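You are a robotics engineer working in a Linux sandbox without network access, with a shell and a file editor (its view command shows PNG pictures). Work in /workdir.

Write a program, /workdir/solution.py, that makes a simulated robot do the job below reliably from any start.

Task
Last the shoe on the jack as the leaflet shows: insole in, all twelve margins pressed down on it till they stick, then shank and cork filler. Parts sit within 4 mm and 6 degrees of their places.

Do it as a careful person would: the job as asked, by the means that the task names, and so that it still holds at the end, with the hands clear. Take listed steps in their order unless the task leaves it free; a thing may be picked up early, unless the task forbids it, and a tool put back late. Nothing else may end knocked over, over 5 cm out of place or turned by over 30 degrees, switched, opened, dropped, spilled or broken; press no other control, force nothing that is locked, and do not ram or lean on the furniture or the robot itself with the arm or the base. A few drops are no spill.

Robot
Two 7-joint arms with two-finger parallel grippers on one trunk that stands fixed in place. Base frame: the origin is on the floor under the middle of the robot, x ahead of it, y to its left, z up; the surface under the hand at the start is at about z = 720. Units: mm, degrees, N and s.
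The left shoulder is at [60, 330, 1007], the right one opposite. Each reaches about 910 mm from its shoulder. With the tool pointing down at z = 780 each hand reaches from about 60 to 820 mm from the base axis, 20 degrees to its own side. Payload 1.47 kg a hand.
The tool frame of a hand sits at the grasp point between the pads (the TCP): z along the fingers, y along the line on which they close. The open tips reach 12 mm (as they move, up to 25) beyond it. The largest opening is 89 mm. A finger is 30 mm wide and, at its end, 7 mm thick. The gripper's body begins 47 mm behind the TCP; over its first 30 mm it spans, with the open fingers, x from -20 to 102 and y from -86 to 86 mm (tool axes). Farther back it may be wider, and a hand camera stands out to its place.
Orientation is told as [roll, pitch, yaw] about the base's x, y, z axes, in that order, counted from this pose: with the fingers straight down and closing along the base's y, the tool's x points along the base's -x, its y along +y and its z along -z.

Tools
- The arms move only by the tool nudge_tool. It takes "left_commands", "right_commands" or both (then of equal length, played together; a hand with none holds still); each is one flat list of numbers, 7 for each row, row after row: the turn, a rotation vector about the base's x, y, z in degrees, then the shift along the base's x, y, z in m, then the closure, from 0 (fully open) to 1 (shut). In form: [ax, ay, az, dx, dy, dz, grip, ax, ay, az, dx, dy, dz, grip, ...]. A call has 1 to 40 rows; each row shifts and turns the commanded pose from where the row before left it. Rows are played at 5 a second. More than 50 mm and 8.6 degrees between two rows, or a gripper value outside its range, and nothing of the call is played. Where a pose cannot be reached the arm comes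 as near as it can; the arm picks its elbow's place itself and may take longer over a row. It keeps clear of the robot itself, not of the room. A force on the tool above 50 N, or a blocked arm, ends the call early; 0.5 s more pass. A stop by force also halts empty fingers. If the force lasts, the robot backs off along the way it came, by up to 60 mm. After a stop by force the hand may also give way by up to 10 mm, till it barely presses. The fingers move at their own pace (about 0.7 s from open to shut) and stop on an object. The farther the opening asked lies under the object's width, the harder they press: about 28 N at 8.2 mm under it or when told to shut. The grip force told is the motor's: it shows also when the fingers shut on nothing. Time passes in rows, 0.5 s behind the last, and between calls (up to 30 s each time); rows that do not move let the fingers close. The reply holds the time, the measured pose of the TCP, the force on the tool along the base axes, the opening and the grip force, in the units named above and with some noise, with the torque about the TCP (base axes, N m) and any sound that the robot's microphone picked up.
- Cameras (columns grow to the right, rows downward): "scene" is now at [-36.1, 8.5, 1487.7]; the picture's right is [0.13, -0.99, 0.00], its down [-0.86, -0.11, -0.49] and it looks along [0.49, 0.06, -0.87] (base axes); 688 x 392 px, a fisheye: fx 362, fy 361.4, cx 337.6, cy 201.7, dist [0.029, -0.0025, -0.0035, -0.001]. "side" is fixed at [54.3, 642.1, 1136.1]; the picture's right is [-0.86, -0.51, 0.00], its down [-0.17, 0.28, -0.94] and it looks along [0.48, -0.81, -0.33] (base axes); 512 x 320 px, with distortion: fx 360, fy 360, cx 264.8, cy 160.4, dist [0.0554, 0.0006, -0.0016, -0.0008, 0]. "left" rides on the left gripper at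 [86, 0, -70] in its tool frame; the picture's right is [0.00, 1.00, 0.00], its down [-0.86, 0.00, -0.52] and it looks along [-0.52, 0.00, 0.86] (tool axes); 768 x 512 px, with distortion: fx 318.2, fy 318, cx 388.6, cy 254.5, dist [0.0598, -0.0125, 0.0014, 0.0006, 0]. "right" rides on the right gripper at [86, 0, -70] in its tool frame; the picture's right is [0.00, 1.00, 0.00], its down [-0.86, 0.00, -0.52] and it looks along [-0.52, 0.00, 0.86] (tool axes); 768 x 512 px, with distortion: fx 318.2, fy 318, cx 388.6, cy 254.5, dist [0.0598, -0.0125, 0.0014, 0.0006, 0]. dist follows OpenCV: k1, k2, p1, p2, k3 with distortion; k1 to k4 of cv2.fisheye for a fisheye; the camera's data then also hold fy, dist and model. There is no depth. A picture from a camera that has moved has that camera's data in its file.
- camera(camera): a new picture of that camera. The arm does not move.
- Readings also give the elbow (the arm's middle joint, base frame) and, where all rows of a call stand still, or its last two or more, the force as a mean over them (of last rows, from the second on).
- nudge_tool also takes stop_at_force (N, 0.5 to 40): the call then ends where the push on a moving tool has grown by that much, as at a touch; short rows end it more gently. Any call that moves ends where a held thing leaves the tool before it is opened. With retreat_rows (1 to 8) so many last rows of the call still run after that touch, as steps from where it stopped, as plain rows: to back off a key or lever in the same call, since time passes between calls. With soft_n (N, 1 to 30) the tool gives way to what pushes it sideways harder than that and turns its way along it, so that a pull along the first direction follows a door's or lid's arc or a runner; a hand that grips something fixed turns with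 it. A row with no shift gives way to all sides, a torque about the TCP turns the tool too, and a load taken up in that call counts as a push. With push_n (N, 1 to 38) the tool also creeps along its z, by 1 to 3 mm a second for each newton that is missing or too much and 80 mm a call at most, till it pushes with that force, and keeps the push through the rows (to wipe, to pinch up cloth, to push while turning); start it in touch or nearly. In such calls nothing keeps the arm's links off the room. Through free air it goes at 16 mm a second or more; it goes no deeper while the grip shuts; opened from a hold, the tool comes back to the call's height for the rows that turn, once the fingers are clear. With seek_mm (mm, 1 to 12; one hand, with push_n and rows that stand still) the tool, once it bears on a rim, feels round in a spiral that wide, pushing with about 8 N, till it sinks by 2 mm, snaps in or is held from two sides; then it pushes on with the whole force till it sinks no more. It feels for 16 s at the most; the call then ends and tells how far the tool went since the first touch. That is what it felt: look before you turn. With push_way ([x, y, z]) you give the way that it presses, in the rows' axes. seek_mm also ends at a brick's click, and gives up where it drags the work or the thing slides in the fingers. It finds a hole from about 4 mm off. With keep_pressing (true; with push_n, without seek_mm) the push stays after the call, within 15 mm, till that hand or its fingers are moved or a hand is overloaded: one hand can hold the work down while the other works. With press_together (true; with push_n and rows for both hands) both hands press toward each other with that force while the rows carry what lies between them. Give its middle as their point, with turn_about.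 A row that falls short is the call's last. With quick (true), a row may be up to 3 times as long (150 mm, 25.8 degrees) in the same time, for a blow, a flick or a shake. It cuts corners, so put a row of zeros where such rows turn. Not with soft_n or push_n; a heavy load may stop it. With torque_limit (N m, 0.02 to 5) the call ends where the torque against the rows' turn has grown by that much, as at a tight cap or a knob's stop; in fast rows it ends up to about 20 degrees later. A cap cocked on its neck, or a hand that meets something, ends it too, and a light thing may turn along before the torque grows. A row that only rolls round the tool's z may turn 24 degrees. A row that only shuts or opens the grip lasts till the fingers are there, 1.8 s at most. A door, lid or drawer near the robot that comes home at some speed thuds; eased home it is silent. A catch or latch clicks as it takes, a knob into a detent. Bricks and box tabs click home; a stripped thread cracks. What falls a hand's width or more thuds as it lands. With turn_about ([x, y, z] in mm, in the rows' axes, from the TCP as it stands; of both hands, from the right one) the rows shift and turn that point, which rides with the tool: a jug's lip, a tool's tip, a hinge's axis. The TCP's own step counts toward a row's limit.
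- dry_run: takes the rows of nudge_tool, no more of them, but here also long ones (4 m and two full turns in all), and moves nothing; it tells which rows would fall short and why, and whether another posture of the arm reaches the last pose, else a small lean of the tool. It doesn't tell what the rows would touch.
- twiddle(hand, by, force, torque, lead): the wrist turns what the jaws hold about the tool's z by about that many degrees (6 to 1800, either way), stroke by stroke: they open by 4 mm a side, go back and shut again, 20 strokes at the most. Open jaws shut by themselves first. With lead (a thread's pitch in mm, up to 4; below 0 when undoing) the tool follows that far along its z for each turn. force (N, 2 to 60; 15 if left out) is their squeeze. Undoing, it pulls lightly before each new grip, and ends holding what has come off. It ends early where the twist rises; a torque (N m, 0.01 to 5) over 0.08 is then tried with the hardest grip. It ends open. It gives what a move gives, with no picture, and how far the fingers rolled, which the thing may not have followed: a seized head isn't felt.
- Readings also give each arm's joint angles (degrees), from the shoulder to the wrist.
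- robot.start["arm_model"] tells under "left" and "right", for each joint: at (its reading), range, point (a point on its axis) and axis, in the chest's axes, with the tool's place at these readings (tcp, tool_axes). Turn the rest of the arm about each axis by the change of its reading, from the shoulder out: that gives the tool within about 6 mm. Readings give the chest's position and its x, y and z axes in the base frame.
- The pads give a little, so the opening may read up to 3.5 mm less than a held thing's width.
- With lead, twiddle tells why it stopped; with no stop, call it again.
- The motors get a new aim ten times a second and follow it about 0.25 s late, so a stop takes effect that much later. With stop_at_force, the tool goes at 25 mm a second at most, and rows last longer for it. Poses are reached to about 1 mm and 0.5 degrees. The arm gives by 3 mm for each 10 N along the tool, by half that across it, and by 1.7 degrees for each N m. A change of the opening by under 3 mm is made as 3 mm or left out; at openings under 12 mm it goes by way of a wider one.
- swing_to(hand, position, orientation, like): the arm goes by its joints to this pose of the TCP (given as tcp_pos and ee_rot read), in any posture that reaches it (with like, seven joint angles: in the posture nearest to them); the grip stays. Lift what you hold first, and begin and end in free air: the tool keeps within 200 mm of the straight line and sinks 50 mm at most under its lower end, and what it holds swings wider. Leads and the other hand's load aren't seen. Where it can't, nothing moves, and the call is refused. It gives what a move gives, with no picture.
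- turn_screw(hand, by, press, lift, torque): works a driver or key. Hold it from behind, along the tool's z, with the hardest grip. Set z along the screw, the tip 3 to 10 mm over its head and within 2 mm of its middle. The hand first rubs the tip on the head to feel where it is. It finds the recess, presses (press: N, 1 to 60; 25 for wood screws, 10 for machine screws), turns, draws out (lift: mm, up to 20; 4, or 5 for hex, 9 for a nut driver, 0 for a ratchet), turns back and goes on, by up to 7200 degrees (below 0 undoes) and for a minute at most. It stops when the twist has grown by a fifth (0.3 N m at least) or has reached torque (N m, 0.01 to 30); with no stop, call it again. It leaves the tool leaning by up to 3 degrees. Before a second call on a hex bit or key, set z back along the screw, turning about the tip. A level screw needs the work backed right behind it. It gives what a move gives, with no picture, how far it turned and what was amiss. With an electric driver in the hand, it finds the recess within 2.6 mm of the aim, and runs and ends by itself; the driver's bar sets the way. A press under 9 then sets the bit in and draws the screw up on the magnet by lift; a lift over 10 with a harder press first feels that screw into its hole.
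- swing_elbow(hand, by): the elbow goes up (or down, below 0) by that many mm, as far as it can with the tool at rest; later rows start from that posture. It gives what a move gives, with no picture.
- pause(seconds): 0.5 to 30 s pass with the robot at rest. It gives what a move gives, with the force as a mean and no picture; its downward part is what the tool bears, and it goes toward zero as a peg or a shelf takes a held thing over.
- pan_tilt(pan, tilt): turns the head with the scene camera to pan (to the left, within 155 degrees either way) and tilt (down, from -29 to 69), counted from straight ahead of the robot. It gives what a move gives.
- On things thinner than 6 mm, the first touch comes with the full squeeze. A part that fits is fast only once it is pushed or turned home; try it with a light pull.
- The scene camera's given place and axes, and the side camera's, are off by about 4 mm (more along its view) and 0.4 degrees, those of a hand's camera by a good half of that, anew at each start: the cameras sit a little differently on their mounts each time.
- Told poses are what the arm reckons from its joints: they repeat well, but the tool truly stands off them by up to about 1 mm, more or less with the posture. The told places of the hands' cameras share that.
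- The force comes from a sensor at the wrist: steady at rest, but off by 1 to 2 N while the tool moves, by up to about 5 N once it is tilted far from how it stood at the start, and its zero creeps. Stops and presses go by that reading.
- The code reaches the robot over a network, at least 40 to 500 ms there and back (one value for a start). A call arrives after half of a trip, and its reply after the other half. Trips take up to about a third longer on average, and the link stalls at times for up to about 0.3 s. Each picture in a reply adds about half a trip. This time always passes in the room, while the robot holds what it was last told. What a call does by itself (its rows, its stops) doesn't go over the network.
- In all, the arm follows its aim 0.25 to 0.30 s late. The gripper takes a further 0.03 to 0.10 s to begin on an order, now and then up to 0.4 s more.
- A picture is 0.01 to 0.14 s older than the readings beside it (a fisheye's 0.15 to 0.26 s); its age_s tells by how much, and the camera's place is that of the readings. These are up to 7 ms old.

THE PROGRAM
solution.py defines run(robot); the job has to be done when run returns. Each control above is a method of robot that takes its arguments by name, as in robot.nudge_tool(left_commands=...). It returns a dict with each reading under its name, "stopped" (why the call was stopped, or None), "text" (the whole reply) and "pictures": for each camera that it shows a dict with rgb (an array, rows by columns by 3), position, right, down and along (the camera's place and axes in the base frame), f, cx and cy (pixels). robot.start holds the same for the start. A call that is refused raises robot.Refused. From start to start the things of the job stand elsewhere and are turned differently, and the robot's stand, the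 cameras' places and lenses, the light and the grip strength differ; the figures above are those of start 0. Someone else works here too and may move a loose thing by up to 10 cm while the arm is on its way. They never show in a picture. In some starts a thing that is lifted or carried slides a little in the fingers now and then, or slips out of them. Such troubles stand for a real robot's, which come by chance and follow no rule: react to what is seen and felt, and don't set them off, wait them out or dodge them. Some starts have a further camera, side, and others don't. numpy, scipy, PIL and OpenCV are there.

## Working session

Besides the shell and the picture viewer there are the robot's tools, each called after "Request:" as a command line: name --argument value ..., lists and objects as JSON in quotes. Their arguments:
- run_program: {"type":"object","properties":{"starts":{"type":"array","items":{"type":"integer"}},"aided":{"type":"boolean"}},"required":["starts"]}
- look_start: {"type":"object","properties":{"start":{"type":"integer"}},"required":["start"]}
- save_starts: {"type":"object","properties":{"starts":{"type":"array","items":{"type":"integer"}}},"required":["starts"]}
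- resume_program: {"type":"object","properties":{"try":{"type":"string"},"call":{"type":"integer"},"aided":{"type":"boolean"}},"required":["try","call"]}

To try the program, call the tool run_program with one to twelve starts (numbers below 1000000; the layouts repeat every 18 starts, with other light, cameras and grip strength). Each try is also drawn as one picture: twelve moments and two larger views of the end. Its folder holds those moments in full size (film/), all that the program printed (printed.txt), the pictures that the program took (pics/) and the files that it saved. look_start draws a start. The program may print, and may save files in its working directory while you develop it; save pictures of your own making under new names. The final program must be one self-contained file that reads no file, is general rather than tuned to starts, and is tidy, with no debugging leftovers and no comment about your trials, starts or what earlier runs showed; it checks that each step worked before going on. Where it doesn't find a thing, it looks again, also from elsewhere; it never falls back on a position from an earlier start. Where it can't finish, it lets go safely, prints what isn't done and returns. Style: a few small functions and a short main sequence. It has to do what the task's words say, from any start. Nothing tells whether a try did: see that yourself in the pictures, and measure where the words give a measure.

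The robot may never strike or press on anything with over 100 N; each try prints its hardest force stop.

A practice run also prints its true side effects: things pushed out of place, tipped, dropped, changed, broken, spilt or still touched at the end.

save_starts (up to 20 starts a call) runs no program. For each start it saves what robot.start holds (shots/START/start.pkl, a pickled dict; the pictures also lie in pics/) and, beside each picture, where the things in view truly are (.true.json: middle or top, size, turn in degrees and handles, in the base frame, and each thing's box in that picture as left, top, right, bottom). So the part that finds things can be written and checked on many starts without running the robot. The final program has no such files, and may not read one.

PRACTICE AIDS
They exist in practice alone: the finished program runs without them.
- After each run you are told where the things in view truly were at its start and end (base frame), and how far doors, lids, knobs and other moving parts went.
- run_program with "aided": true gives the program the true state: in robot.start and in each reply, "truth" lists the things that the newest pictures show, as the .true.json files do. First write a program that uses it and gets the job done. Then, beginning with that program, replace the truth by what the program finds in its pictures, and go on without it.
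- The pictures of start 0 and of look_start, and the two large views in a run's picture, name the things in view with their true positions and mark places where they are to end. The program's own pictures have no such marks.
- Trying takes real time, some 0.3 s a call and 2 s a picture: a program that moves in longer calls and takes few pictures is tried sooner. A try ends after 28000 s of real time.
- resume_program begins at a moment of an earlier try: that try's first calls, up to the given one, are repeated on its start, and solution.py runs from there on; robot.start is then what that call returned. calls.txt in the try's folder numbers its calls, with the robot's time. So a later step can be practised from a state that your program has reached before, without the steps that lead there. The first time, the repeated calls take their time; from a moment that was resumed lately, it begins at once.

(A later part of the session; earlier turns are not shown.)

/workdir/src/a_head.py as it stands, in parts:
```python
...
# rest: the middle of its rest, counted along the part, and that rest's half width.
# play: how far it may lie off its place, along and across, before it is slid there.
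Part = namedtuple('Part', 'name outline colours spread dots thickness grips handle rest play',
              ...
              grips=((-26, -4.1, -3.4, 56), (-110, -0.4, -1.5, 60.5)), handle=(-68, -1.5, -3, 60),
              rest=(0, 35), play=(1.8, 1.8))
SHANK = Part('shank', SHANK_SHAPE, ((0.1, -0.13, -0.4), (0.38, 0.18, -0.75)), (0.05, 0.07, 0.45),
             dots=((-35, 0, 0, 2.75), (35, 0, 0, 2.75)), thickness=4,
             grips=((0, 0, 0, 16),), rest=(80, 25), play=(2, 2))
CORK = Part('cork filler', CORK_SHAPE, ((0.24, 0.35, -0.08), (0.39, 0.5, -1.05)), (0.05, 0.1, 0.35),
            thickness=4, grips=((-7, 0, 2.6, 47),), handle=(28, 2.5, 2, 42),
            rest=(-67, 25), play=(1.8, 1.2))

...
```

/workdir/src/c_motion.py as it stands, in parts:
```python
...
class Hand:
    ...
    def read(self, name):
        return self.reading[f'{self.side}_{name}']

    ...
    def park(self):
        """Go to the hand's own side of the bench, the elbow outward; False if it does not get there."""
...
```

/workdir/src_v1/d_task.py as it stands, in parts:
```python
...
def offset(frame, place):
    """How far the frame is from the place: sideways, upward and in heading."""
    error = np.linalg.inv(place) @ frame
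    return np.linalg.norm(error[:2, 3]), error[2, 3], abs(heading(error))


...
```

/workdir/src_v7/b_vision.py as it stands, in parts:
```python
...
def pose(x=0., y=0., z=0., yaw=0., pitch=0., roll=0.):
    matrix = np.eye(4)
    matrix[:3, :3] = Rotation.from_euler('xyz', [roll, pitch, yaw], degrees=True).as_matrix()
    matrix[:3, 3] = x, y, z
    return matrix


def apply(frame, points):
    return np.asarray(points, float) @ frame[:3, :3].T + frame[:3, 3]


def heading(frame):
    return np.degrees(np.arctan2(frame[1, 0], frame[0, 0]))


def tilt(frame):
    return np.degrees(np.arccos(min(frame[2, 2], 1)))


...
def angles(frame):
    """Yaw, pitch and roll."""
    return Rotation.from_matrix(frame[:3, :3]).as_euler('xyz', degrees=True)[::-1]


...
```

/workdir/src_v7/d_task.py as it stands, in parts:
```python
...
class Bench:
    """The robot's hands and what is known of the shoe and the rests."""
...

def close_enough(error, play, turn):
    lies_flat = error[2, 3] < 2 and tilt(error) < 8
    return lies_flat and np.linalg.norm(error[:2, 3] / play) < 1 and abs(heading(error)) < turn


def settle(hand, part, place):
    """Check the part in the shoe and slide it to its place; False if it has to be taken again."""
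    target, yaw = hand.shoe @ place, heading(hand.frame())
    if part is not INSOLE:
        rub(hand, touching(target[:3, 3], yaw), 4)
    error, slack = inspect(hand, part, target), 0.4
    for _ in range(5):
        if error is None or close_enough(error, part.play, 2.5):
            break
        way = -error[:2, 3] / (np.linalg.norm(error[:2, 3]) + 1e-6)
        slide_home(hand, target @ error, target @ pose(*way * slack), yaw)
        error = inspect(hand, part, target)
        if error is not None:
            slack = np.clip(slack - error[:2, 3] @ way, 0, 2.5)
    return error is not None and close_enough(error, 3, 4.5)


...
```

```bash
cd /workdir; cat src/b_vision.py; cat dev/hook.py; cat dev/build.sh
```

```text
# ---------------------------------------------------------------- geometry

def pose(x=0., y=0., z=0., yaw=0., pitch=0., roll=0.):
    matrix = np.eye(4)
    matrix[:3, :3] = Rotation.from_euler('xyz', [roll, pitch, yaw], degrees=True).as_matrix()
    matrix[:3, 3] = x, y, z
    return matrix


def apply(frame, points):
    return np.asarray(points, float) @ frame[:3, :3].T + frame[:3, 3]


def heading(frame):
    return np.degrees(np.arctan2(frame[1, 0], frame[0, 0]))


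def tilt(frame):
    return np.degrees(np.arccos(min(frame[2, 2], 1)))


def wrap(angle, period=360):
    return (angle + period / 2) % period - period / 2


def raised(frame, by):
    return pose(z=by) @ frame


def at_height(frame, z):
    return raised(frame, z - frame[2, 3])


def levelled(frame):
    return pose(*frame[:3, 3], heading(frame))


def relative(frame, base):
    return np.linalg.inv(base) @ frame


def distance(frame, other):
    """The level distance between two frames."""
    return np.linalg.norm((frame - other)[:2, 3])


def angles(frame):
    """Yaw, pitch and roll."""
    return Rotation.from_matrix(frame[:3, :3]).as_euler('xyz', degrees=True)[::-1]


def gap(points, block):
    """How far the points stay outside the block, seen from above; below 0 if one is inside."""
    return (abs(apply(np.linalg.inv(block.frame), points)[..., :2]) - block.size).max(-1).min()


def upturned(part):
    """The part as it looks when it lies face down, with its frame in the face that is up."""
    return part._replace(outline=part.outline[::-1] * [1, -1], dots=(),
                         grips=[(x, -y, -yaw, width) for x, y, yaw, width in part.grips])


def rim(outline, count=120):
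    """Evenly spaced points on an anticlockwise outline, and their outward normals."""
    ring = np.vstack([outline, outline[:1]])
    run = np.r_[0, np.cumsum(np.linalg.norm(np.diff(ring, axis=0), axis=1))]
    at = np.linspace(0, run[-1], count, endpoint=False)
    points = np.column_stack([np.interp(at, run, ring[:, 0]), np.interp(at, run, ring[:, 1]), 0 * at])
    normals = np.cross(np.roll(points, -1, 0) - np.roll(points, 1, 0), [0, 0, 1])
    return points, normals / np.linalg.norm(normals, axis=1, keepdims=True)


# ---------------------------------------------------------------- vision

class View:
    """A picture with its camera; mount corrects the camera's told place."""

    def __init__(self, picture, mount=np.eye(4), table_colour=None):
        self.picture, self.table_colour, self.likenesses = picture, table_colour, {}
        self.frame = np.eye(4)
        self.frame[:3] = np.column_stack([picture[k] for k in ('right', 'down', 'along', 'position')])
        self.frame = self.frame @ mount
        self.rgb = cv2.GaussianBlur(np.asarray(picture['rgb'], np.float32), (0, 0), 0.8)
        log = np.log(self.rgb + 10)
        self.colours = np.dstack([log[..., 0] - log[..., 1], log[..., 1] - log[..., 2], log[..., 1]])

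    def project(self, points):
        p, k = self.picture, self.picture['dist']
        local = (points - self.frame[:3, 3]) @ self.frame[:3, :3]
        x, y = (local[..., i] / np.maximum(local[..., 2], 1e-3) for i in (0, 1))
        r2 = x * x + y * y + 1e-12
        if p['model'] == 'fisheye':
            angle = np.arctan(np.sqrt(r2))
            scale = angle * np.polyval([*k[3::-1], 1], angle ** 2) / np.sqrt(r2)
            x, y = x * scale, y * scale
        else:
            r2 = np.minimum(r2, 3)
            scale = 1 + r2 * (k[0] + r2 * (k[1] + r2 * k[4]))
            x, y = (x * scale + 2 * k[2] * x * y + k[3] * (r2 + 2 * x * x),
                    y * scale + 2 * k[3] * x * y + k[2] * (r2 + 2 * y * y))
        return np.stack([p['cx'] + p['f'] * x, p['cy'] + p['fy'] * y], -1)

    def learn_table_colour(self, shoe):
        """Take the commonest light colour where the table lies on the near side of the leaflet."""
        grid = apply(at_height(shoe, TABLE_TOP), np.mgrid[-260:120:12, -300:301:12, :1].T[0])
        colours = sample(self.colours, self.project(grid)).reshape(-1, 3)
        near = (abs(colours[:, None] - colours) < [0.02, 0.035, 0.4]).all(2)
        self.table_colour = np.median(colours[near[(near.sum(1) * np.exp(2 * colours[:, 2])).argmax()]], 0)

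    def likeness(self, part):
        """How well each pixel has the part's colour, from 0 to 1."""
        if part.name not in self.likenesses:
            first, last = (self.table_colour + part.colours) / part.spread
            away, axis = self.colours / part.spread - first, last - first
            away -= np.clip(away @ axis / (axis @ axis), 0, 1)[..., None] * axis
            self.likenesses[part.name] = np.exp(-0.5 * (away ** 2).sum(2)).astype(np.float32)
        return self.likenesses[part.name]


def sample(image, pixels):
    pixels = np.clip(pixels, -9, 2000).astype(np.float32)
    return cv2.remap(image, pixels[..., 0], pixels[..., 1], cv2.INTER_LINEAR)


def search(view, part, centre, height, radius, roll=0, cell=2.):
    """Where within radius of centre the part's outline, narrowed by the roll, best holds its colour."""
    half = int((abs(part.outline).max() + 12) / cell)
    steps = np.arange(-half - int(radius / cell), half + int(radius / cell) + 1) * cell
    x, y = np.meshgrid(centre[0] + steps, centre[1] + steps)
    top_view = sample(view.likeness(part), view.project(np.dstack([x, y, np.full_like(x, height)])))
    best = (-1, None)
    for yaw in range(-88, 92 if part is SHANK else 272, 4):
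        corners = part.outline @ pose(yaw=yaw, roll=roll)[:2, :2].T / cell + half
        inside = np.zeros((2 * half + 1,) * 2, np.uint8)
        cv2.fillPoly(inside, [np.int32(corners * 16)], 1, shift=4)
        around = cv2.dilate(inside, np.ones((3, 3), np.uint8), iterations=int(9 / cell)) - inside
        template = np.float32(inside / inside.sum() - around / around.sum())
        _, score, _, (i, j) = cv2.minMaxLoc(cv2.matchTemplate(top_view, template, cv2.TM_CCORR))
        if score > best[0]:
            best = (score, pose(x[j + half, i + half], y[j + half, i + half], height, yaw))
    return best


def find_edges(view, likeness, pixels, normals, reach):
    """Where the likeness ends along the normals, within reach of the pixels, and how surely."""
    contrast = view.rgb @ np.float32([[1, 0, 0.1], [-1, 1, 0.1], [0, -1, 0.1]])
    lines = pixels[:, None] + np.arange(-reach - 3, reach + 3.01, 0.25)[:, None] * normals[:, None]
    along = normals[:, None, ::-1] * [1, -1]
    colour, like = (sum(sample(image, lines + k * along) for k in (-1.5, 0, 1.5)) / 3
                    for image in (contrast, likeness))
    step = np.linalg.norm(colour[:, 16:-8] - colour[:, 8:-16], axis=2)
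    leaves = np.clip(like[:, :-24] - like[:, 24:], 0, 1)
    rows, best = np.arange(len(pixels)), (np.sqrt(step) * np.minimum(leaves, 0.3)).argmax(1)
    visible = ((pixels > 3) & (pixels < np.array(likeness.shape[::-1]) - 4)).all(1)
    weight = visible * np.minimum(leaves[rows, best] / 0.2, 1) * np.minimum(step[rows, best] / 4, 1)
    return lines[rows, best + 12], normals, weight, visible


def fit_edges(likenesses, edges, spread, reaches):
    """Fit a model to the edges in one or more views; its parameters and the share that fits.

    edges(x, view) gives the pixels of the model's points and a normal pointing out of it at each.
    The parameters x are expected within spread of zero; reaches are search widths in pixels.
    """
    x = np.zeros(len(spread))
    for reach in reaches:
        finds = [find_edges(view, like, *edges(x, view), reach) for view, like in likenesses.items()]
        found, normals, weight, visible = map(np.concatenate, zip(*finds))

        def misses(x):
            return ((np.vstack([edges(x, view)[0] for view in likenesses]) - found) * normals).sum(1)

        scale = max(reach / 5, 0.5)
        x = least_squares(lambda x: np.r_[weight * robust(misses(x), scale), x / spread], x,
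                          x_scale=spread, max_nfev=15).x
    return x, np.mean((abs(misses(x)) < 1.5) & (weight > 0.4)) / max(visible.mean(), 0.7)


def robust(misses, scale):
    """Residuals whose squares give the Cauchy loss."""
    return np.sign(misses) * np.sqrt(np.log1p((misses / scale) ** 2))


def pixel_normals(view, points, tangents):
    pixels = view.project(points)
    along = view.project(points + 0.3 * tangents) - pixels
    along /= np.linalg.norm(along, axis=1, keepdims=True) + 1e-9
    return pixels, along[:, ::-1] * [-1, 1]


def silhouette(part, camera):
    """Points and tangents of the part's edges for a camera at that place, all in the part's frame."""
    points, normals = rim(part.outline) if part.outline is not None else np.zeros((2, 0, 3))
    points[((camera - points) * normals).sum(1) > 0, 2] -= part.thickness / 2
    tangents = np.cross([0, 0, 1], normals)
    for *centre, radius in part.dots:
        axis = (camera - centre) / np.linalg.norm(camera - centre) if centre[2] else [0, 0, 1]
        ring = np.cross(axis, rim(np.array([(1, 0), (0, 1), (-1, 0), (0, -1)]), 12)[0])
        ring /= np.linalg.norm(ring, axis=1, keepdims=True)
        points = np.vstack([points, centre + radius * ring])
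        tangents = np.vstack([tangents, np.cross(ring, axis)])
    return points, tangents


def fit_part(views, part, guess, spread, reaches=(16, 8, 4, 2)):
    """The part's pose near guess; spread is for its own x, y, z, yaw, pitch and roll."""
    shapes = {view: silhouette(part, relative(view.frame, guess)[:3, 3]) for view in views}

    def edges(x, view):
        frame, (points, tangents) = guess @ pose(*x), shapes[view]
        return pixel_normals(view, apply(frame, points), tangents @ frame[:3, :3].T)

    x, share = fit_edges({view: view.likeness(part) for view in views}, edges, np.array(spread), reaches)
    return guess @ pose(*x), share


def fit_mount(picture, hand):
    """How a hand's camera really sits, from the outlines of its open fingers."""
    view = View(picture)
    told = view.frame
    lines = [np.linspace(a, b, int(np.linalg.norm(b - a) / 2) + 2) for a, b in FINGER_EDGES]
    points = np.vstack(lines)
    tangents = np.vstack([np.gradient(line, axis=0) for line in lines])
    points = apply(hand, np.vstack([points, points * [1, -1, 1]]))
    tangents = np.vstack([tangents, tangents * [-1, 1, -1]]) @ hand[:3, :3].T

    def edges(x, view):
        view.frame = told @ pose(*x)
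        return pixel_normals(view, points, tangents)

    dark = np.clip(1 - view.rgb.mean(2) / 160, 0, 1)
    x, share = fit_edges({view: dark}, edges, np.array([2, 2, 2, .25, .25, .25]), (24, 12, 6, 3, 2))
    return pose(*x), share


# ================= dev hook
import pickle as _pk
np.set_printoptions(precision=1,suppress=True,linewidth=200)
_NAME={'insole':'riveted insole board','shank':'wooden shank','cork filler':'cork filler'}
_S=dict(all={},n=0,truth={},t=0,fits=[])
def _par(M): return np.r_[M[:3,3],Rotation.from_matrix(M[:3,:3]).as_euler('xyz',degrees=True)[::-1]]
class _R:
    def __init__(s,r): s._r=r; s.start=r.start; s.Refused=r.Refused
    def __getattr__(s,k):
        f=getattr(s._r,k)
        def g(**kw):
            _S['n']+=1;r=f(**kw)
            if k=='camera': _S['pic']=_S['n'];_S['k']=_S.get('k',-1)+1
            if r.get('truth'): _S['truth']={t['name']:t for t in r['truth']};_S.setdefault('all',{}).update(_S['truth'])
            if k=='swing_to' and kw['like']!=PARKED_JOINTS: print(' ',_S['n'],'UNBEND',kw['hand'],r[kw['hand']+'_tcp_pos'],r[kw['hand']+'_joint angles'],r['stopped'])
            if k=='nudge_tool': _S['j4']=min(_S.get('j4',999),r['left_joint angles'][3],r['right_joint angles'][3]);_S['j7']=max(_S.get('j7',0),abs(r['left_joint angles'][6]),abs(r['right_joint angles'][6]))
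            if k=='nudge_tool':
                h='left' if 'left_commands' in kw else 'right';_S['t']=r['t']
                short=[str(v)[:70] for q,v in r.items() if 'out of reach' in q]
                if short: print(' ',_S['n'],'SHORT',short)
                if (r['stopped'] and not(kw.get('stop_at_force')==2 and 'changed by' in r['stopped'] and r[h+'_gripper_width']<2)) or short or ('push_n' in kw and (kw['push_n']!=10 or abs(r[h+'_wrist_force'][2]-10)>2.5 or abs(r[h+'_ee_rot'][1])>2)) or 'sound' in r['text'].lower() or 'heard' in r['text'].lower():
                    ex=[l[:90] for l in r['text'].split('\n') if not l.startswith(('t:','left','right','chest','head','stop'))]
                    print(' ',_S['n'],'t',r['t'],h,r[h+'_tcp_pos'],r[h+'_ee_rot'],'F',r[h+'_wrist_force'],'w',r[h+'_gripper_width'],(r['stopped'] or '').replace('the force on the tool changed by as much as','touch'+' '*99)[11:110].strip(),ex or '')
            return r
        return g
def _wrap(name,show):
    f=globals()[name]
    def g(*a,**k):
        r=f(*a,**k);show(r,*a,**k);return r
    globals()[name]=g
def _err(part,P):
    t=_S['truth'].get(_NAME.get(part.name))
    return f"true {t['centre']} yaw {t['yaw']} tilt {t['tilt']}" if t else ''
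def _fit(r,views,part,guess,*a):
    P,s=r
    if len(views)==1 and len(a)!=2 or part.outline is None: print(_S['n'],'fit',part.name,_par(P),'share %.2f'%s,_err(part,P))
    _S['fits'].append(dict(pic=_S['pic'],k=_S['k'],part=part.name,up=not any(part.outline is o for o in(SOLE,CORK_SHAPE,SHANK_SHAPE,None)),rivets=part.outline is None,frame=views[-1].frame,frames=[v.frame for v in views],table=views[0].table_colour,guess=guess,P=P,share=s,truth=_S['truth'],args=a))
_wrap('fit_part',_fit)
_wrap('refit',lambda r,v,p,g:print(_S['n'],'refit',p.name,None if r is None else _par(relative(r,g))))
_wrap('fit_mount',lambda r,*a:print(_S['n'],'mount',_par(r[0]),round(r[1],2)))
def _rec(r,views,part,c):
    F=[f for f in _S['fits'] if f['pic']==_S['pic']]
    best=[max([f['share'] for f in F if f['up']==u],default=0) for u in(False,True)]
    print(_S['n'],'recognise',part.name,None if r is None else('DOWN' if r[0] is not part else 'up'),'' if r is None else _par(r[1]),'shares %.2f %.2f'%tuple(best),len(F),_err(part,None))
_wrap('recognise',_rec)
_wrap('plan',lambda r,b,p,f,pl,stuck:print(_S['n'],'plan NONE',_par(relative(f,b.shoe))) if r is None else print(_S['n'],'plan',r[0].side,r[1][0][0],r[1][1],'shift',None if r[2] is None else r[2][:2]@b.shoe[:2,:2],'at',_par(relative(f,b.shoe))[[0,1,3]],'clear %.1f'%clearance(b,grasp(f,*r[1]),r[1][0][3]+7),'stuck' if stuck else ''))
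_wrap('take',lambda r,h,p,*a:print(_S['n'],'took',p.name,'w',h.read('gripper_width'),None if r is None else _par(r)))
_wrap('hand_over',lambda r,g,h,p,*a:print(_S['n'],'handed',p.name,'w',h.read('gripper_width'),None if r is None else _par(r)))
_wrap('put',lambda r,h,p,held,place,*a:print(_S['n'],'put',p.name,r,'place',_par(h.shoe@place)))
_wrap('settle',lambda r,h,p,*a:print(_S['n'],'settle',p.name,r))
_wrap('rub',lambda r,h,t,f,m=None,*a,**k:print(_S['n'],'rub',_par(t),f,None if m is None else _par(m@t)-_par(t)))
_wrap('find_rivets',lambda r,h:print(_S['n'],'rivets',_par(r)))
def _keep(r,b):
    _S.setdefault('states',{})[_S['n']]=dict(shoe=b.shoe,shoe_top=b.shoe_top,rest_slid=b.rest_slid,rest=b.rest and tuple(b.rest),hands=[{k:getattr(h,k) for k in('opening','mount','table_colour','shoe')} for h in b.hands]);print(_S['n'],'STATE')
    _pk.dump(_S['states'],open('states.pkl','wb'))
for _n in('find_shoe','lay_insole','last_margins','lay_shank'): _wrap(_n,_keep)
_wrap('standing_margins',lambda r,*a:print(_S['n'],'standing',r,{k[10:-7]:v['now'] for k,v in _S['truth'].items() if 'now' in v and k[10:-7] in a[1]}))
def _end(robot):
    T={t['name']:t for t in robot.camera(camera='scene').get('truth',[])};T={**_S['all'],**T}
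    A,B=[],[]
    for g in MARGINS:
        for n,m in g.items():
            t=T.get(f'jack shoe {n} margin')
            if t: A.append(complex(m[0],29 if n=='inner waist' else m[1]));B.append(complex(*t['pivot'][:2]))
    if not A: return
    A=np.array(A);B=np.array(B);r=((B-B.mean())*np.conj(A-A.mean())).sum();y=45*round(np.degrees(np.angle(r))/45);r=np.exp(1j*np.radians(y));c=B.mean()-r*A.mean()
    o=[]
    for n,p in(('riveted insole board',0),('wooden shank',-37-2.4j),('cork filler',72.8-.3j)):
        t=T[n];e=(complex(*t['centre'][:2])-c)/r-p;o.append('%s(%.1f,%.1f z%d y%d t%d)'%(n[:1],e.real,e.imag,t['centre'][2],t['yaw']-y,t['tilt']))
    print('END t%d'%_S['t'],*o,'up',[k[10:-7] for k,t in T.items() if t.get('now',0)>2 and 'margin' in k])
_run=run
def run(robot):
    import sys,io,contextlib
    with open('log.txt','w') as f,contextlib.redirect_stdout(f):
        try: _run(_R(robot));_end(robot)
        finally: _pk.dump(_S['fits'],open('fits.pkl','wb'))
    print([l[:120] for l in open('log.txt') if 'Not done' in l or 'UNBEND' in l or 'SHORT' in l],'j4',_S.get('j4'),'j7',_S.get('j7'))
#!/bin/bash
cd /workdir; cat src/a_head.py src/b_vision.py src/c_motion.py src/d_task.py $1 > solution.py; python3 -c "import ast;ast.parse(open('solution.py').read())"
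```

```bash
cd /workdir; cp -r src src_v7b; python3 - <<'E'
import re
p='src/a_head.py';s=open(p).read()
s=s.replace("# play: how far it may lie off its place, along and across, before it is slid there.","# play: how far it may lie off its place before it is slid there: along, across, turned and tilted.")
s=s.replace("play=(1.8, 1.8))","play=(1.8, 1.8, 2.5, 8))").replace("play=(2, 2))","play=(2, 2, 1.1, 1.8))").replace("play=(1.8, 1.2))","play=(1.8, 1.2, 2.5, 8))")
open(p,'w').write(s)
p='src/d_task.py';s=open(p).read()
s=s.replace('''def close_enough(error, play, turn):
    lies_flat = error[2, 3] < 2 and tilt(error) < 8
    return lies_flat and np.linalg.norm(error[:2, 3] / play) < 1 and abs(heading(error)) < turn
''','''def close_enough(error, along, across, turn, lean):
    lies_flat = error[2, 3] < 2 and tilt(error) < lean
    return lies_flat and np.linalg.norm(error[:2, 3] / (along, across)) < 1 and abs(heading(error)) < turn
''')
s=s.replace("close_enough(error, part.play, 2.5)","close_enough(error, *part.play)").replace("close_enough(error, 3, 4.5)","close_enough(error, 3, 3, 4.5, 8)")
open(p,'w').write(s)
E
cat > dev/t_res.py <<'E'

np.set_printoptions(precision=2,suppress=True,linewidth=200)
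def _par(M): return np.r_[M[:3,3],angles(M)]
_ins=inspect
def inspect(hand,part,target):
    r=_ins(hand,part,target);print('inspect',None if r is None else _par(r));return r
_rub=rub
def rub(hand,touch,force,motion=None,step=3):
    print('rub',_par(touch),force,None if motion is None else _par(motion@touch)-_par(touch));_rub(hand,touch,force,motion,step)
def run(robot):
    b=Bench(robot);h=b.right
    h.mount=pose(0.86,1.071,1.248,-0.044,-0.046,-0.136);h.table_colour=np.array([0.1223,0.2134,5.0592])
    b.shoe=h.shoe=pose(562.66,25.44,834,-0.1)
    print(settle(h,SHANK,pose(-38.28,-2.0,7.4,-0.36)))
    h.park()
E
bash dev/build.sh dev/t_res.py; ls runs 2>/dev/null | tail -3; ls -d */054_start80019 054_start80019 2>/dev/null; sed -n 170,200p $(ls -d */054_start80019)/calls.txt | cut -c1-160
```

```text
054_start80025
054_start80026
054_start80027
runs/054_start80019
170 266.9 s nudge_tool
171 266.9 s camera
172 271.2 s nudge_tool
173 271.2 s camera
174 275.5 s nudge_tool
175 276.7 s nudge_tool
176 278.1 s nudge_tool
177 279.5 s nudge_tool
178 282.3 s nudge_tool
179 285.0 s nudge_tool
180 287.6 s nudge_tool
181 288.8 s nudge_tool
182 288.9 s dry_run
183 294.4 s nudge_tool
184 294.5 s camera
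185 300.3 s nudge_tool
186 303.1 s nudge_tool
187 305.8 s nudge_tool
188 308.4 s nudge_tool
189 310.4 s nudge_tool
190 311.6 s nudge_tool
191 311.7 s dry_run
192 317.9 s nudge_tool
193 317.9 s camera
194 321.4 s nudge_tool
195 322.6 s swing_to
196 322.7 s camera
197 323.2 s dry_run
198 325.8 s nudge_tool
199 325.8 s camera
200 325.9 s dry_run
```

Request:
resume_program --try "054_start80019" --call 193

```text
start 80019: the program ran to its end; ended at 412 s after 55 calls; force stops 0; side effects: none; picture: runs/055_start80019/film.png
truly, at the start (base frame, mm): riveted insole board middle [591.0, 155.0, 754.0], turned -25.0 degrees; wooden shank middle [511.0, -79.0, 752.0], turned -33.0 degrees; cork filler middle [635.0, -160.0, 752.0], turned -33.0 degrees; jack shoe outer heel corner margin middle [434.0, -5.0, 847.0], turned to 102.0 degrees (shut 0.0, open 102.0); jack shoe outer quarter margin middle [478.0, -11.0, 846.0], turned to 102.0 degrees (shut 0.0, open 102.0); jack shoe outer waist margin middle [543.0, -15.0, 847.0], turned to 102.0 degrees (shut 0.0, open 102.0); jack shoe heel back margin middle [416.0, 25.0, 847.0], turned to 102.0 degrees (shut 0.0, open 102.0); jack shoe inner heel corner margin middle [434.0, 56.0, 847.0], turned to 102.0 degrees (shut 0.0, open 102.0); jack shoe inner quarter margin middle [479.0, 60.0, 847.0], turned to 102.0 degrees (shut 0.0, open 102.0); jack shoe outer ball margin middle [614.0, -24.0, 848.0], turned to 102.0 degrees (shut 0.0, open 102.0); jack shoe inner waist margin middle [543.0, 58.0, 848.0], turned to 102.0 degrees (shut 0.0, open 102.0); filler rest middle [579.0, -123.0, 735.0], turned -33.0 degrees; jack shoe outer toe margin middle [675.0, -8.0, 847.0], turned to 102.0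 degrees (shut 0.0, open 102.0); jack shoe inner ball margin middle [612.0, 72.0, 849.0], turned to 102.0 degrees (shut 0.0, open 102.0); jack shoe inner toe margin middle [675.0, 64.0, 847.0], turned to 102.0 degrees (shut 0.0, open 102.0); jack shoe toe tip margin middle [708.0, 28.0, 846.0], turned to 102.0 degrees (shut 0.0, open 102.0)
truly, at the end (base frame, mm): riveted insole board middle [562.0, 26.0, 838.0], turned -1.0 degrees; wooden shank middle [525.0, 23.0, 842.0], turned 1.0 degrees; cork filler middle [635.0, -160.0, 752.0], turned -33.0 degrees; jack shoe inner heel corner margin middle [441.0, 43.0, 839.0], turned to 0.5 degrees (shut 0.0, open 102.0); jack shoe inner quarter margin middle [478.0, 46.0, 839.0], turned to 0.5 degrees (shut 0.0, open 102.0); jack shoe heel back margin middle [430.0, 25.0, 839.0], turned to 0.5 degrees (shut 0.0, open 102.0); jack shoe outer heel corner margin middle [441.0, 7.0, 839.0], turned to 0.5 degrees (shut 0.0, open 102.0); jack shoe inner waist margin middle [544.0, 43.0, 839.0], turned to 0.5 degrees (shut 0.0, open 102.0); jack shoe outer quarter margin middle [479.0, 2.0, 839.0], turned to 0.5 degrees (shut 0.0, open 102.0)
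truly, parts that move: jack shoe outer heel corner margin turns from 0 (shut) to 102 (open) degrees: 102 at the start, -0 to 102 on the way, 0.5 at the end; jack shoe outer quarter margin turns from 0 (shut) to 102 (open) degrees: 102 at the start, -0 to 102 on the way, 0.5 at the end; jack shoe outer waist margin turns from 0 (shut) to 102 (open) degrees: 102 at the start, -0 to 115.7 on the way, 0.5 at the end; jack shoe heel back margin turns from 0 (shut) to 102 (open) degrees: 102 at the start, -0 to 102 on the way, 0.5 at the end; jack shoe inner heel corner margin turns from 0 (shut) to 102 (open) degrees: 102 at the start, -0 to 102 on the way, 0.5 at the end; jack shoe inner quarter margin turns from 0 (shut) to 102 (open) degrees: 102 at the start, -0 to 102 on the way, 0.5 at the end; jack shoe outer ball margin turns from 0 (shut) to 102 (open) degrees: 102 at the start, -0 to 102 on the way, 0.5 at the end; jack shoe inner waist margin turns from 0 (shut) to 102 (open) degrees: 102 at the start, -0 to 117 on the way, 0.5 at the end
rub [524.38  23.51 866.4   -0.9    0.     0.  ] 4 None
inspect [ 0.33 -0.87  2.15  1.3   3.52 -0.75]
rub [524.7   22.63 868.55  -0.9    0.     0.  ] 2.5 [-0.46  1.25  0.   -1.3   0.    0.  ]
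inspect [-0.15 -0.12  2.84  1.24  3.26 -0.78]
rub [524.23  23.38 869.24  -0.9    0.     0.  ] 2.5 [ 0.51  0.42  0.   -1.24  0.    0.  ]
inspect [-0.22 -0.06  1.53  1.25  2.76 -0.41]
rub [524.16  23.45 867.93  -0.9    0.     0.  ] 2.5 [ 0.86  0.23  0.   -1.25  0.    0.  ]
inspect [-0.04  0.18  1.83  1.17  2.85 -0.86]
rub [524.34  23.68 868.23  -0.9    0.     0.  ] 2.5 [ 0.17 -0.82  0.   -1.17  0.    0.  ]
inspect [-0.07 -0.44  0.91  1.24  2.26 -0.48]
rub [524.3   23.07 867.31  -0.9    0.     0.  ] 2.5 [ 0.12  0.68  0.   -1.24  0.    0.  ]
inspect [-0.19  0.19  1.32  1.09  2.45 -0.79]
True
```

```bash
cd /workdir; ls runs/055_start80019/pics | tail -12; python3 - <<'E'
from PIL import Image
import glob
fs=sorted(glob.glob('/workdir/runs/055_start80019/pics/*right.png'))
print(fs)
ims=[Image.open(f).crop((250,120,530,480)).resize((700,900),Image.LANCZOS) for f in (fs[0],fs[-1])]
W=Image.new('RGB',(1400,900))
for i,im in enumerate(ims): W.paste(im,(700*i,0))
W.save('/tmp/a.png')
E
```

```text
237_right.json
237_right.png
247_right.json
247_right.png
256_right.json
256_right.png
266_right.json
266_right.png
276_right.json
276_right.png
285_right.json
285_right.png
['/workdir/runs/055_start80019/pics/228_right.png', '/workdir/runs/055_start80019/pics/237_right.png', '/workdir/runs/055_start80019/pics/247_right.png', '/workdir/runs/055_start80019/pics/256_right.png', '/workdir/runs/055_start80019/pics/266_right.png', '/workdir/runs/055_start80019/pics/276_right.png', '/workdir/runs/055_start80019/pics/285_right.png']
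```

View /tmp/a.png

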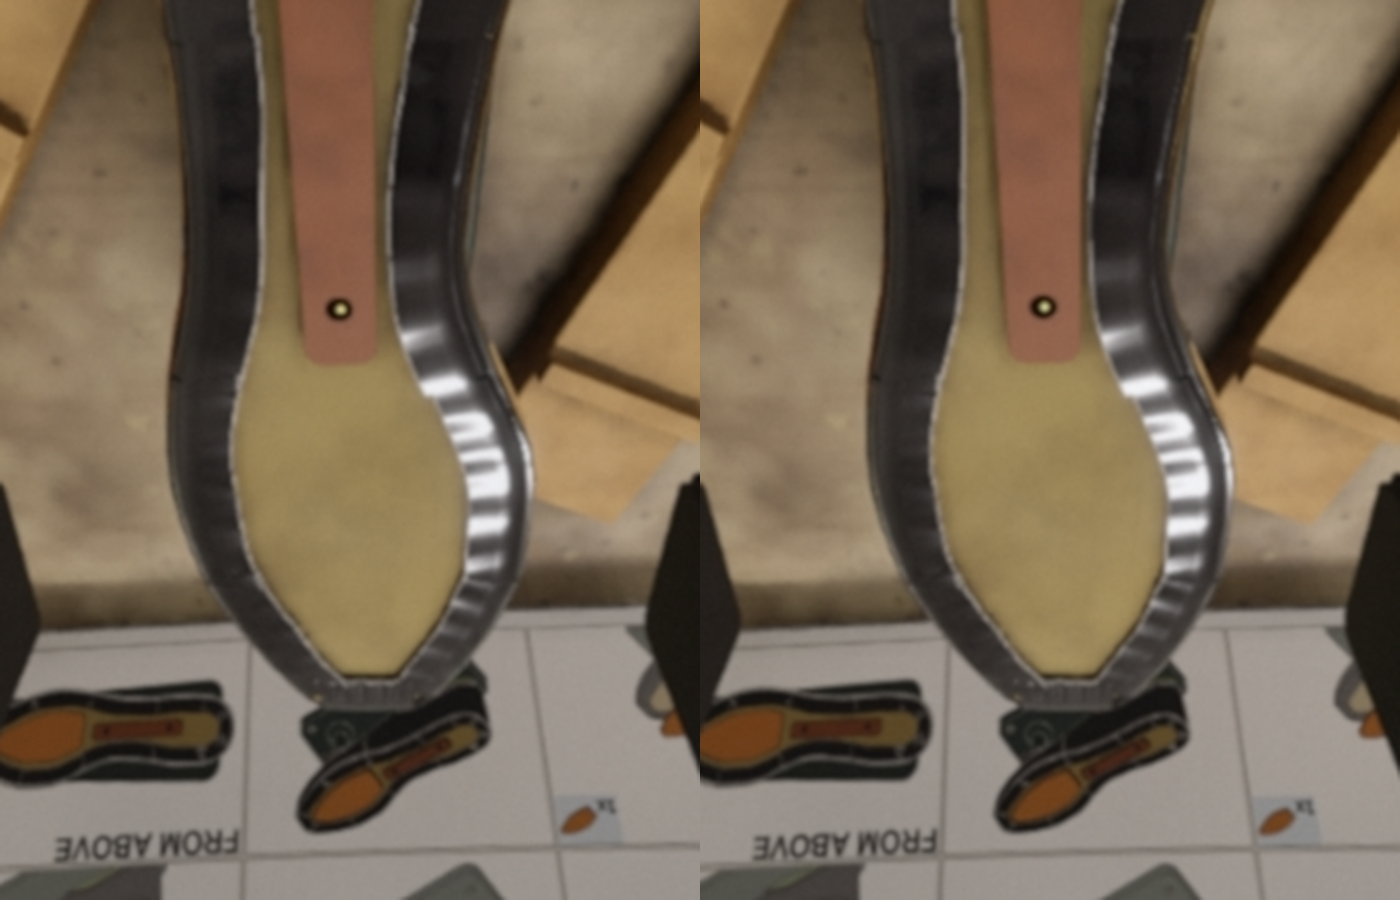

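```bash
cd /workdir; python3 - <<'E'
from PIL import Image
import glob
fs=sorted(glob.glob('/workdir/runs/055_start80019/pics/*right.png'))
ims=[Image.open(f).crop((310,0,470,280)).resize((400,700),Image.LANCZOS) for f in (fs[0],fs[2],fs[4],fs[-1])]
W=Image.new('RGB',(1600,700))
for i,im in enumerate(ims): W.paste(im,(400*i,0))
W.save('/tmp/a.png')
E
```

```text
(no output)
```

View /tmp/a.png

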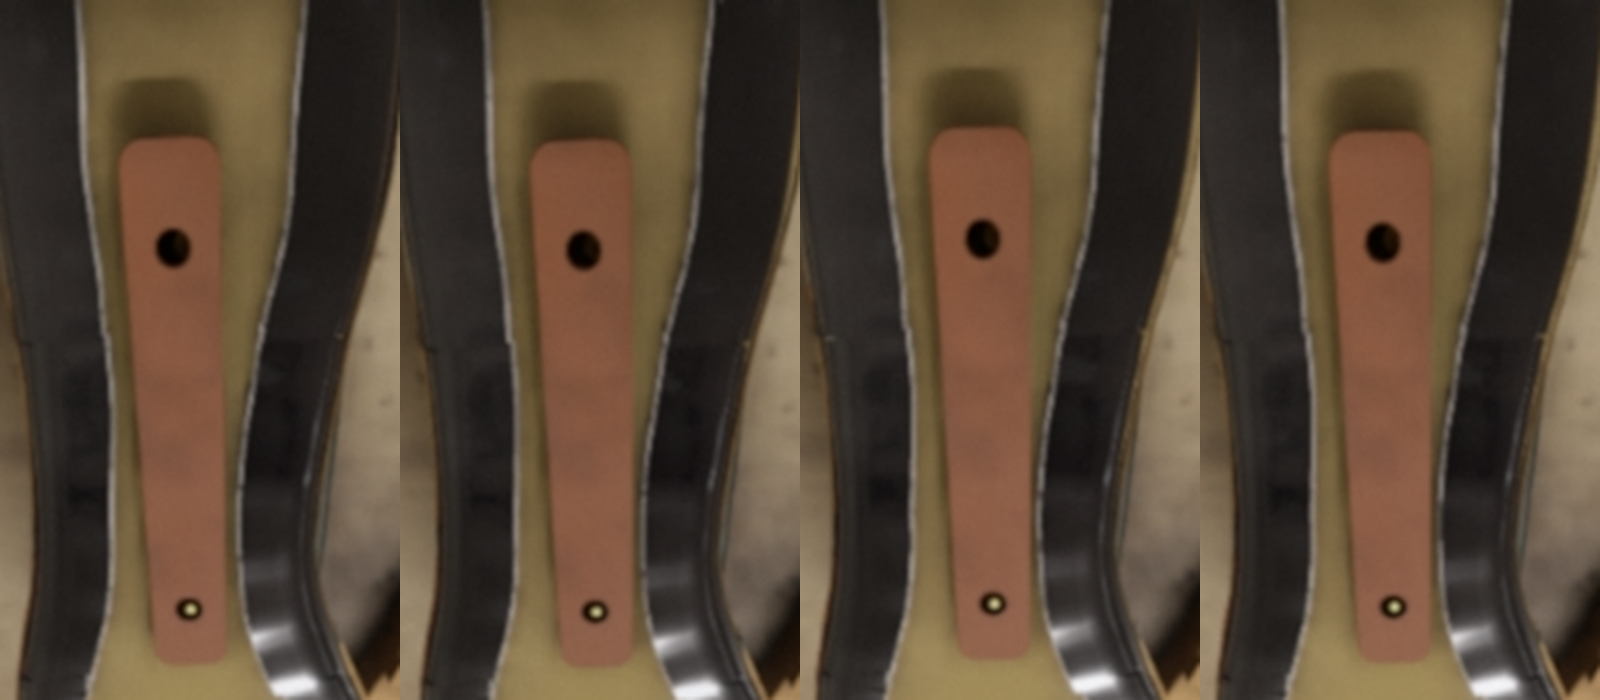

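```bash
cd /workdir; python3 - <<'E'
p='src/d_task.py';s=open(p).read()
s=s.replace('''def settle(hand, part, place):
''','''def offset(part, error):
    """How far off its place the part's middle lies; for the shank, the hole that is farther off."""
    points = np.array(part.dots)[:, :3] if part is SHANK else np.zeros((1, 3))
    return max((apply(error, points) - points)[:, :2], key=np.linalg.norm)


def settle(hand, part, place):
''')
s=s.replace("way = -error[:2, 3] / (np.linalg.norm(error[:2, 3]) + 1e-6)","way = -offset(part, error) / (np.linalg.norm(offset(part, error)) + 1e-6)")
s=s.replace("slack = np.clip(slack - error[:2, 3] @ way, 0, 2.5)","slack = np.clip(slack - offset(part, error) @ way, 0, 2.5)")
open(p,'w').write(s)
E
bash dev/build.sh dev/t_res.py
```

```text
(no output)
```

Request:
resume_program --try "054_start80019" --call 193

```text
start 80019: the program ran to its end; ended at 409 s after 55 calls; force stops 0; side effects: none; picture: runs/056_start80019/film.png
truly, at the start (base frame, mm): riveted insole board middle [591.0, 155.0, 754.0], turned -25.0 degrees; wooden shank middle [511.0, -79.0, 752.0], turned -33.0 degrees; cork filler middle [635.0, -160.0, 752.0], turned -33.0 degrees; jack shoe outer heel corner margin middle [434.0, -5.0, 847.0], turned to 102.0 degrees (shut 0.0, open 102.0); jack shoe outer quarter margin middle [478.0, -11.0, 846.0], turned to 102.0 degrees (shut 0.0, open 102.0); jack shoe outer waist margin middle [543.0, -15.0, 847.0], turned to 102.0 degrees (shut 0.0, open 102.0); jack shoe heel back margin middle [416.0, 25.0, 847.0], turned to 102.0 degrees (shut 0.0, open 102.0); jack shoe inner heel corner margin middle [434.0, 56.0, 847.0], turned to 102.0 degrees (shut 0.0, open 102.0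); jack shoe inner quarter margin middle [479.0, 60.0, 847.0], turned to 102.0 degrees (shut 0.0, open 102.0); jack shoe outer ball margin middle [614.0, -24.0, 848.0], turned to 102.0 degrees (shut 0.0, open 102.0); jack shoe inner waist margin middle [543.0, 58.0, 848.0], turned to 102.0 degrees (shut 0.0, open 102.0); filler rest middle [579.0, -123.0, 735.0], turned -33.0 degrees; jack shoe outer toe margin middle [675.0, -8.0, 847.0], turned to 102.0 degrees (shut 0.0, open 102.0); jack shoe inner ball margin middle [612.0, 72.0, 849.0], turned to 102.0 degrees (shut 0.0, open 102.0); jack shoe inner toe margin middle [675.0, 64.0, 847.0], turned to 102.0 degrees (shut 0.0, open 102.0); jack shoe toe tip margin middle [708.0, 28.0, 846.0], turned to 102.0 degrees (shut 0.0, open 102.0)
truly, at the end (base frame, mm): riveted insole board middle [562.0, 26.0, 838.0], turned -1.0 degrees; wooden shank middle [525.0, 22.0, 842.0], turned 1.0 degrees; cork filler middle [635.0, -160.0, 752.0], turned -33.0 degrees; jack shoe inner heel corner margin middle [441.0, 43.0, 839.0], turned to 0.5 degrees (shut 0.0, open 102.0); jack shoe inner quarter margin middle [478.0, 46.0, 839.0], turned to 0.5 degrees (shut 0.0, open 102.0); jack shoe heel back margin middle [430.0, 25.0, 839.0], turned to 0.5 degrees (shut 0.0, open 102.0); jack shoe outer heel corner margin middle [441.0, 7.0, 839.0], turned to 0.5 degrees (shut 0.0, open 102.0); jack shoe inner waist margin middle [544.0, 43.0, 839.0], turned to 0.5 degrees (shut 0.0, open 102.0); jack shoe outer quarter margin middle [479.0, 2.0, 839.0], turned to 0.5 degrees (shut 0.0, open 102.0)
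truly, parts that move: jack shoe outer heel corner margin turns from 0 (shut) to 102 (open) degrees: 102 at the start, 0.5 to 102 on the way, 0.5 at the end; jack shoe outer quarter margin turns from 0 (shut) to 102 (open) degrees: 102 at the start, 0.5 to 102 on the way, 0.5 at the end; jack shoe outer waist margin turns from 0 (shut) to 102 (open) degrees: 102 at the start, 0.5 to 102 on the way, 0.5 at the end; jack shoe heel back margin turns from 0 (shut) to 102 (open) degrees: 102 at the start, 0.5 to 102 on the way, 0.5 at the end; jack shoe inner heel corner margin turns from 0 (shut) to 102 (open) degrees: 102 at the start, 0.5 to 102 on the way, 0.5 at the end; jack shoe inner quarter margin turns from 0 (shut) to 102 (open) degrees: 102 at the start, 0.5 to 102 on the way, 0.5 at the end; jack shoe outer ball margin turns from 0 (shut) to 102 (open) degrees: 102 at the start, 0.5 to 102 on the way, 0.5 at the end; jack shoe inner waist margin turns from 0 (shut) to 102 (open) degrees: 102 at the start, 0.5 to 102 on the way, 0.5 at the end
rub [524.38  23.51 866.4   -0.9    0.     0.  ] 4 None
inspect [ 0.36 -0.97  1.73  1.42  2.98 -0.9 ]
rub [524.73  22.53 868.13  -0.9    0.     0.  ] 2.5 [-0.44  1.37  0.   -1.42  0.    0.  ]
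inspect [ 0.3  -0.61  1.69  1.31  2.78 -0.93]
rub [524.67  22.89 868.09  -0.9    0.     0.  ] 2.5 [-0.73  2.42  0.   -1.31  0.    0.  ]
inspect [ 1.07  0.6   1.67  0.98  2.87 -0.71]
rub [525.45  24.1  868.07  -0.9    0.     0.  ] 2.5 [-1.68 -1.3   0.   -0.98  0.    0.  ]
inspect [ 0.88  0.5   1.55  1.05  2.84 -0.65]
rub [525.26  24.   867.95  -0.9    0.     0.  ] 2.5 [-2.28 -2.37  0.   -1.05  0.    0.  ]
inspect [ 0.61  0.06  1.84  1.41  2.87 -0.77]
rub [524.98  23.56 868.24  -0.9    0.     0.  ] 2.5 [-1.91 -2.19  0.   -1.41  0.    0.  ]
inspect [ 0.41 -0.27  1.83  1.54  2.99 -0.81]
True
```

```bash
cd /workdir; python3 - <<'E'
from PIL import Image
import glob,numpy as np
fs=sorted(glob.glob('/workdir/runs/056_start80019/pics/*right.png'))
print(fs)
W=Image.new('RGB',(260*len(fs),800))
for i,f in enumerate(fs):
    im=Image.open(f)
    a=im.crop((345,45,415,140)).resize((260,353),Image.LANCZOS)
    a=Image.fromarray((255*(np.asarray(a)/255.)**0.55).astype('uint8'))
    W.paste(a,(260*i,0))
    W.paste(im.crop((350,190,420,285)).resize((260,353),Image.LANCZOS),(260*i,400))
W.save('/tmp/a.png')
E
ls runs/054_start80019/pics | tr '\n' ' '
```

```text
['/workdir/runs/056_start80019/pics/229_right.png', '/workdir/runs/056_start80019/pics/237_right.png', '/workdir/runs/056_start80019/pics/247_right.png', '/workdir/runs/056_start80019/pics/257_right.png', '/workdir/runs/056_start80019/pics/267_right.png', '/workdir/runs/056_start80019/pics/276_right.png', '/workdir/runs/056_start80019/pics/286_right.png']
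000_left.json 000_left.png 000_right.json 000_right.png 000_scene.json 000_scene.png 000_side.json 000_side.png 006_scene.json 006_scene.png 010_right.json 010_right.png 013_right.json 013_right.png 017_right.json 017_right.png 023_left.json 023_left.png 026_left.json 026_left.png 029_left.json 029_left.png 033_scene.json 033_scene.png 036_left.json 036_left.png 039_left.json 039_left.png 045_left.json 045_left.png 051_left.json 051_left.png 054_left.json 054_left.png 057_left.json 057_left.png 060_left.json 060_left.png 067_left.json 067_left.png 103_right.json 103_right.png 134_right.json 134_right.png 173_right.json 173_right.png 176_right.json 176_right.png 179_scene.json 179_scene.png 182_right.json 182_right.png 185_right.json 185_right.png 190_right.json 190_right.png 196_right.json 196_right.png 198_right.json 198_right.png 201_right.json 201_right.png 204_right.json 204_right.png 216_right.json 216_right.png 226_right.json 226_right.png 230_scene.json 230_scene.png 233_right.json 233_right.png 236_right.json 236_right.png 240_right.json 240_right.png 246_right.json 246_right.png 248_right.json 248_right.png 251_right.json 251_right.png 253_right.json 253_right.png 266_right.json 266_right.png 
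```

View /tmp/a.png

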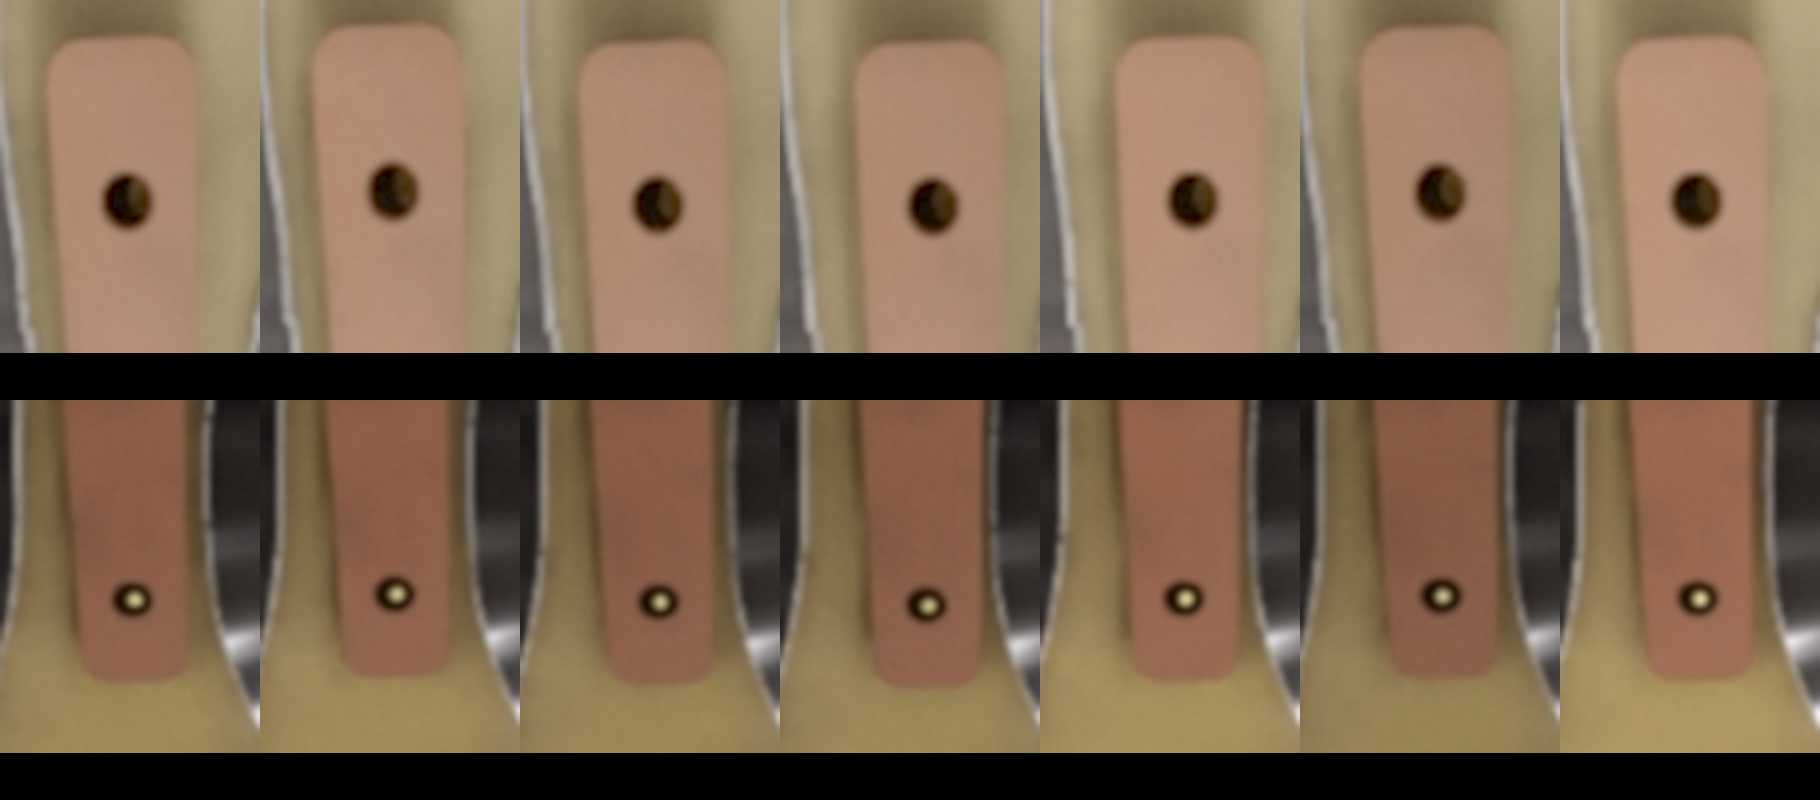

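```bash
cd /workdir; python3 - <<'E'
from PIL import Image
import glob,numpy as np
d='/workdir/runs/054_start80019/pics/'
W=Image.new('RGB',(1600,1000))
for i,n in enumerate((176,216,226)):
    im=Image.open(d+f'{n}_right.png').crop((310,0,470,300)).resize((533,1000),Image.LANCZOS)
    W.paste(Image.fromarray((255*(np.asarray(im)/255.)**0.7).astype('uint8')),(533*i,0))
W.save('/tmp/a.png')
W=Image.new('RGB',(1536,1024))
for i,n in enumerate((196,198,201,204)):
    W.paste(Image.open(d+f'{n}_right.png'),(768*(i%2),512*(i//2)))
W.save('/tmp/b.png')
E
sed -n 140,186p runs/054_start80019/calls.txt | tr '\n' ';'
```

```text
140 218.7 s nudge_tool;141 221.2 s nudge_tool;142 222.5 s nudge_tool;143 222.5 s dry_run;144 223.9 s nudge_tool;145 223.9 s camera;146 224.1 s dry_run;147 225.5 s nudge_tool;148 225.5 s camera;149 229.2 s nudge_tool;150 230.6 s swing_to;151 230.6 s camera;152 231.1 s dry_run;153 234.3 s nudge_tool;154 234.3 s camera;155 234.4 s dry_run;156 236.8 s nudge_tool;157 236.9 s camera;158 237.6 s dry_run;159 244.6 s nudge_tool;160 250.4 s nudge_tool;161 250.4 s camera;162 252.0 s nudge_tool;163 254.8 s nudge_tool;164 256.2 s nudge_tool;165 257.6 s nudge_tool;166 257.6 s camera;167 262.2 s nudge_tool;168 262.3 s camera;169 265.2 s nudge_tool;170 266.9 s nudge_tool;171 266.9 s camera;172 271.2 s nudge_tool;173 271.2 s camera;174 275.5 s nudge_tool;175 276.7 s nudge_tool;176 278.1 s nudge_tool;177 279.5 s nudge_tool;178 282.3 s nudge_tool;179 285.0 s nudge_tool;180 287.6 s nudge_tool;181 288.8 s nudge_tool;182 288.9 s dry_run;183 294.4 s nudge_tool;184 294.5 s camera;185 300.3 s nudge_tool;186 303.1 s nudge_tool;
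```

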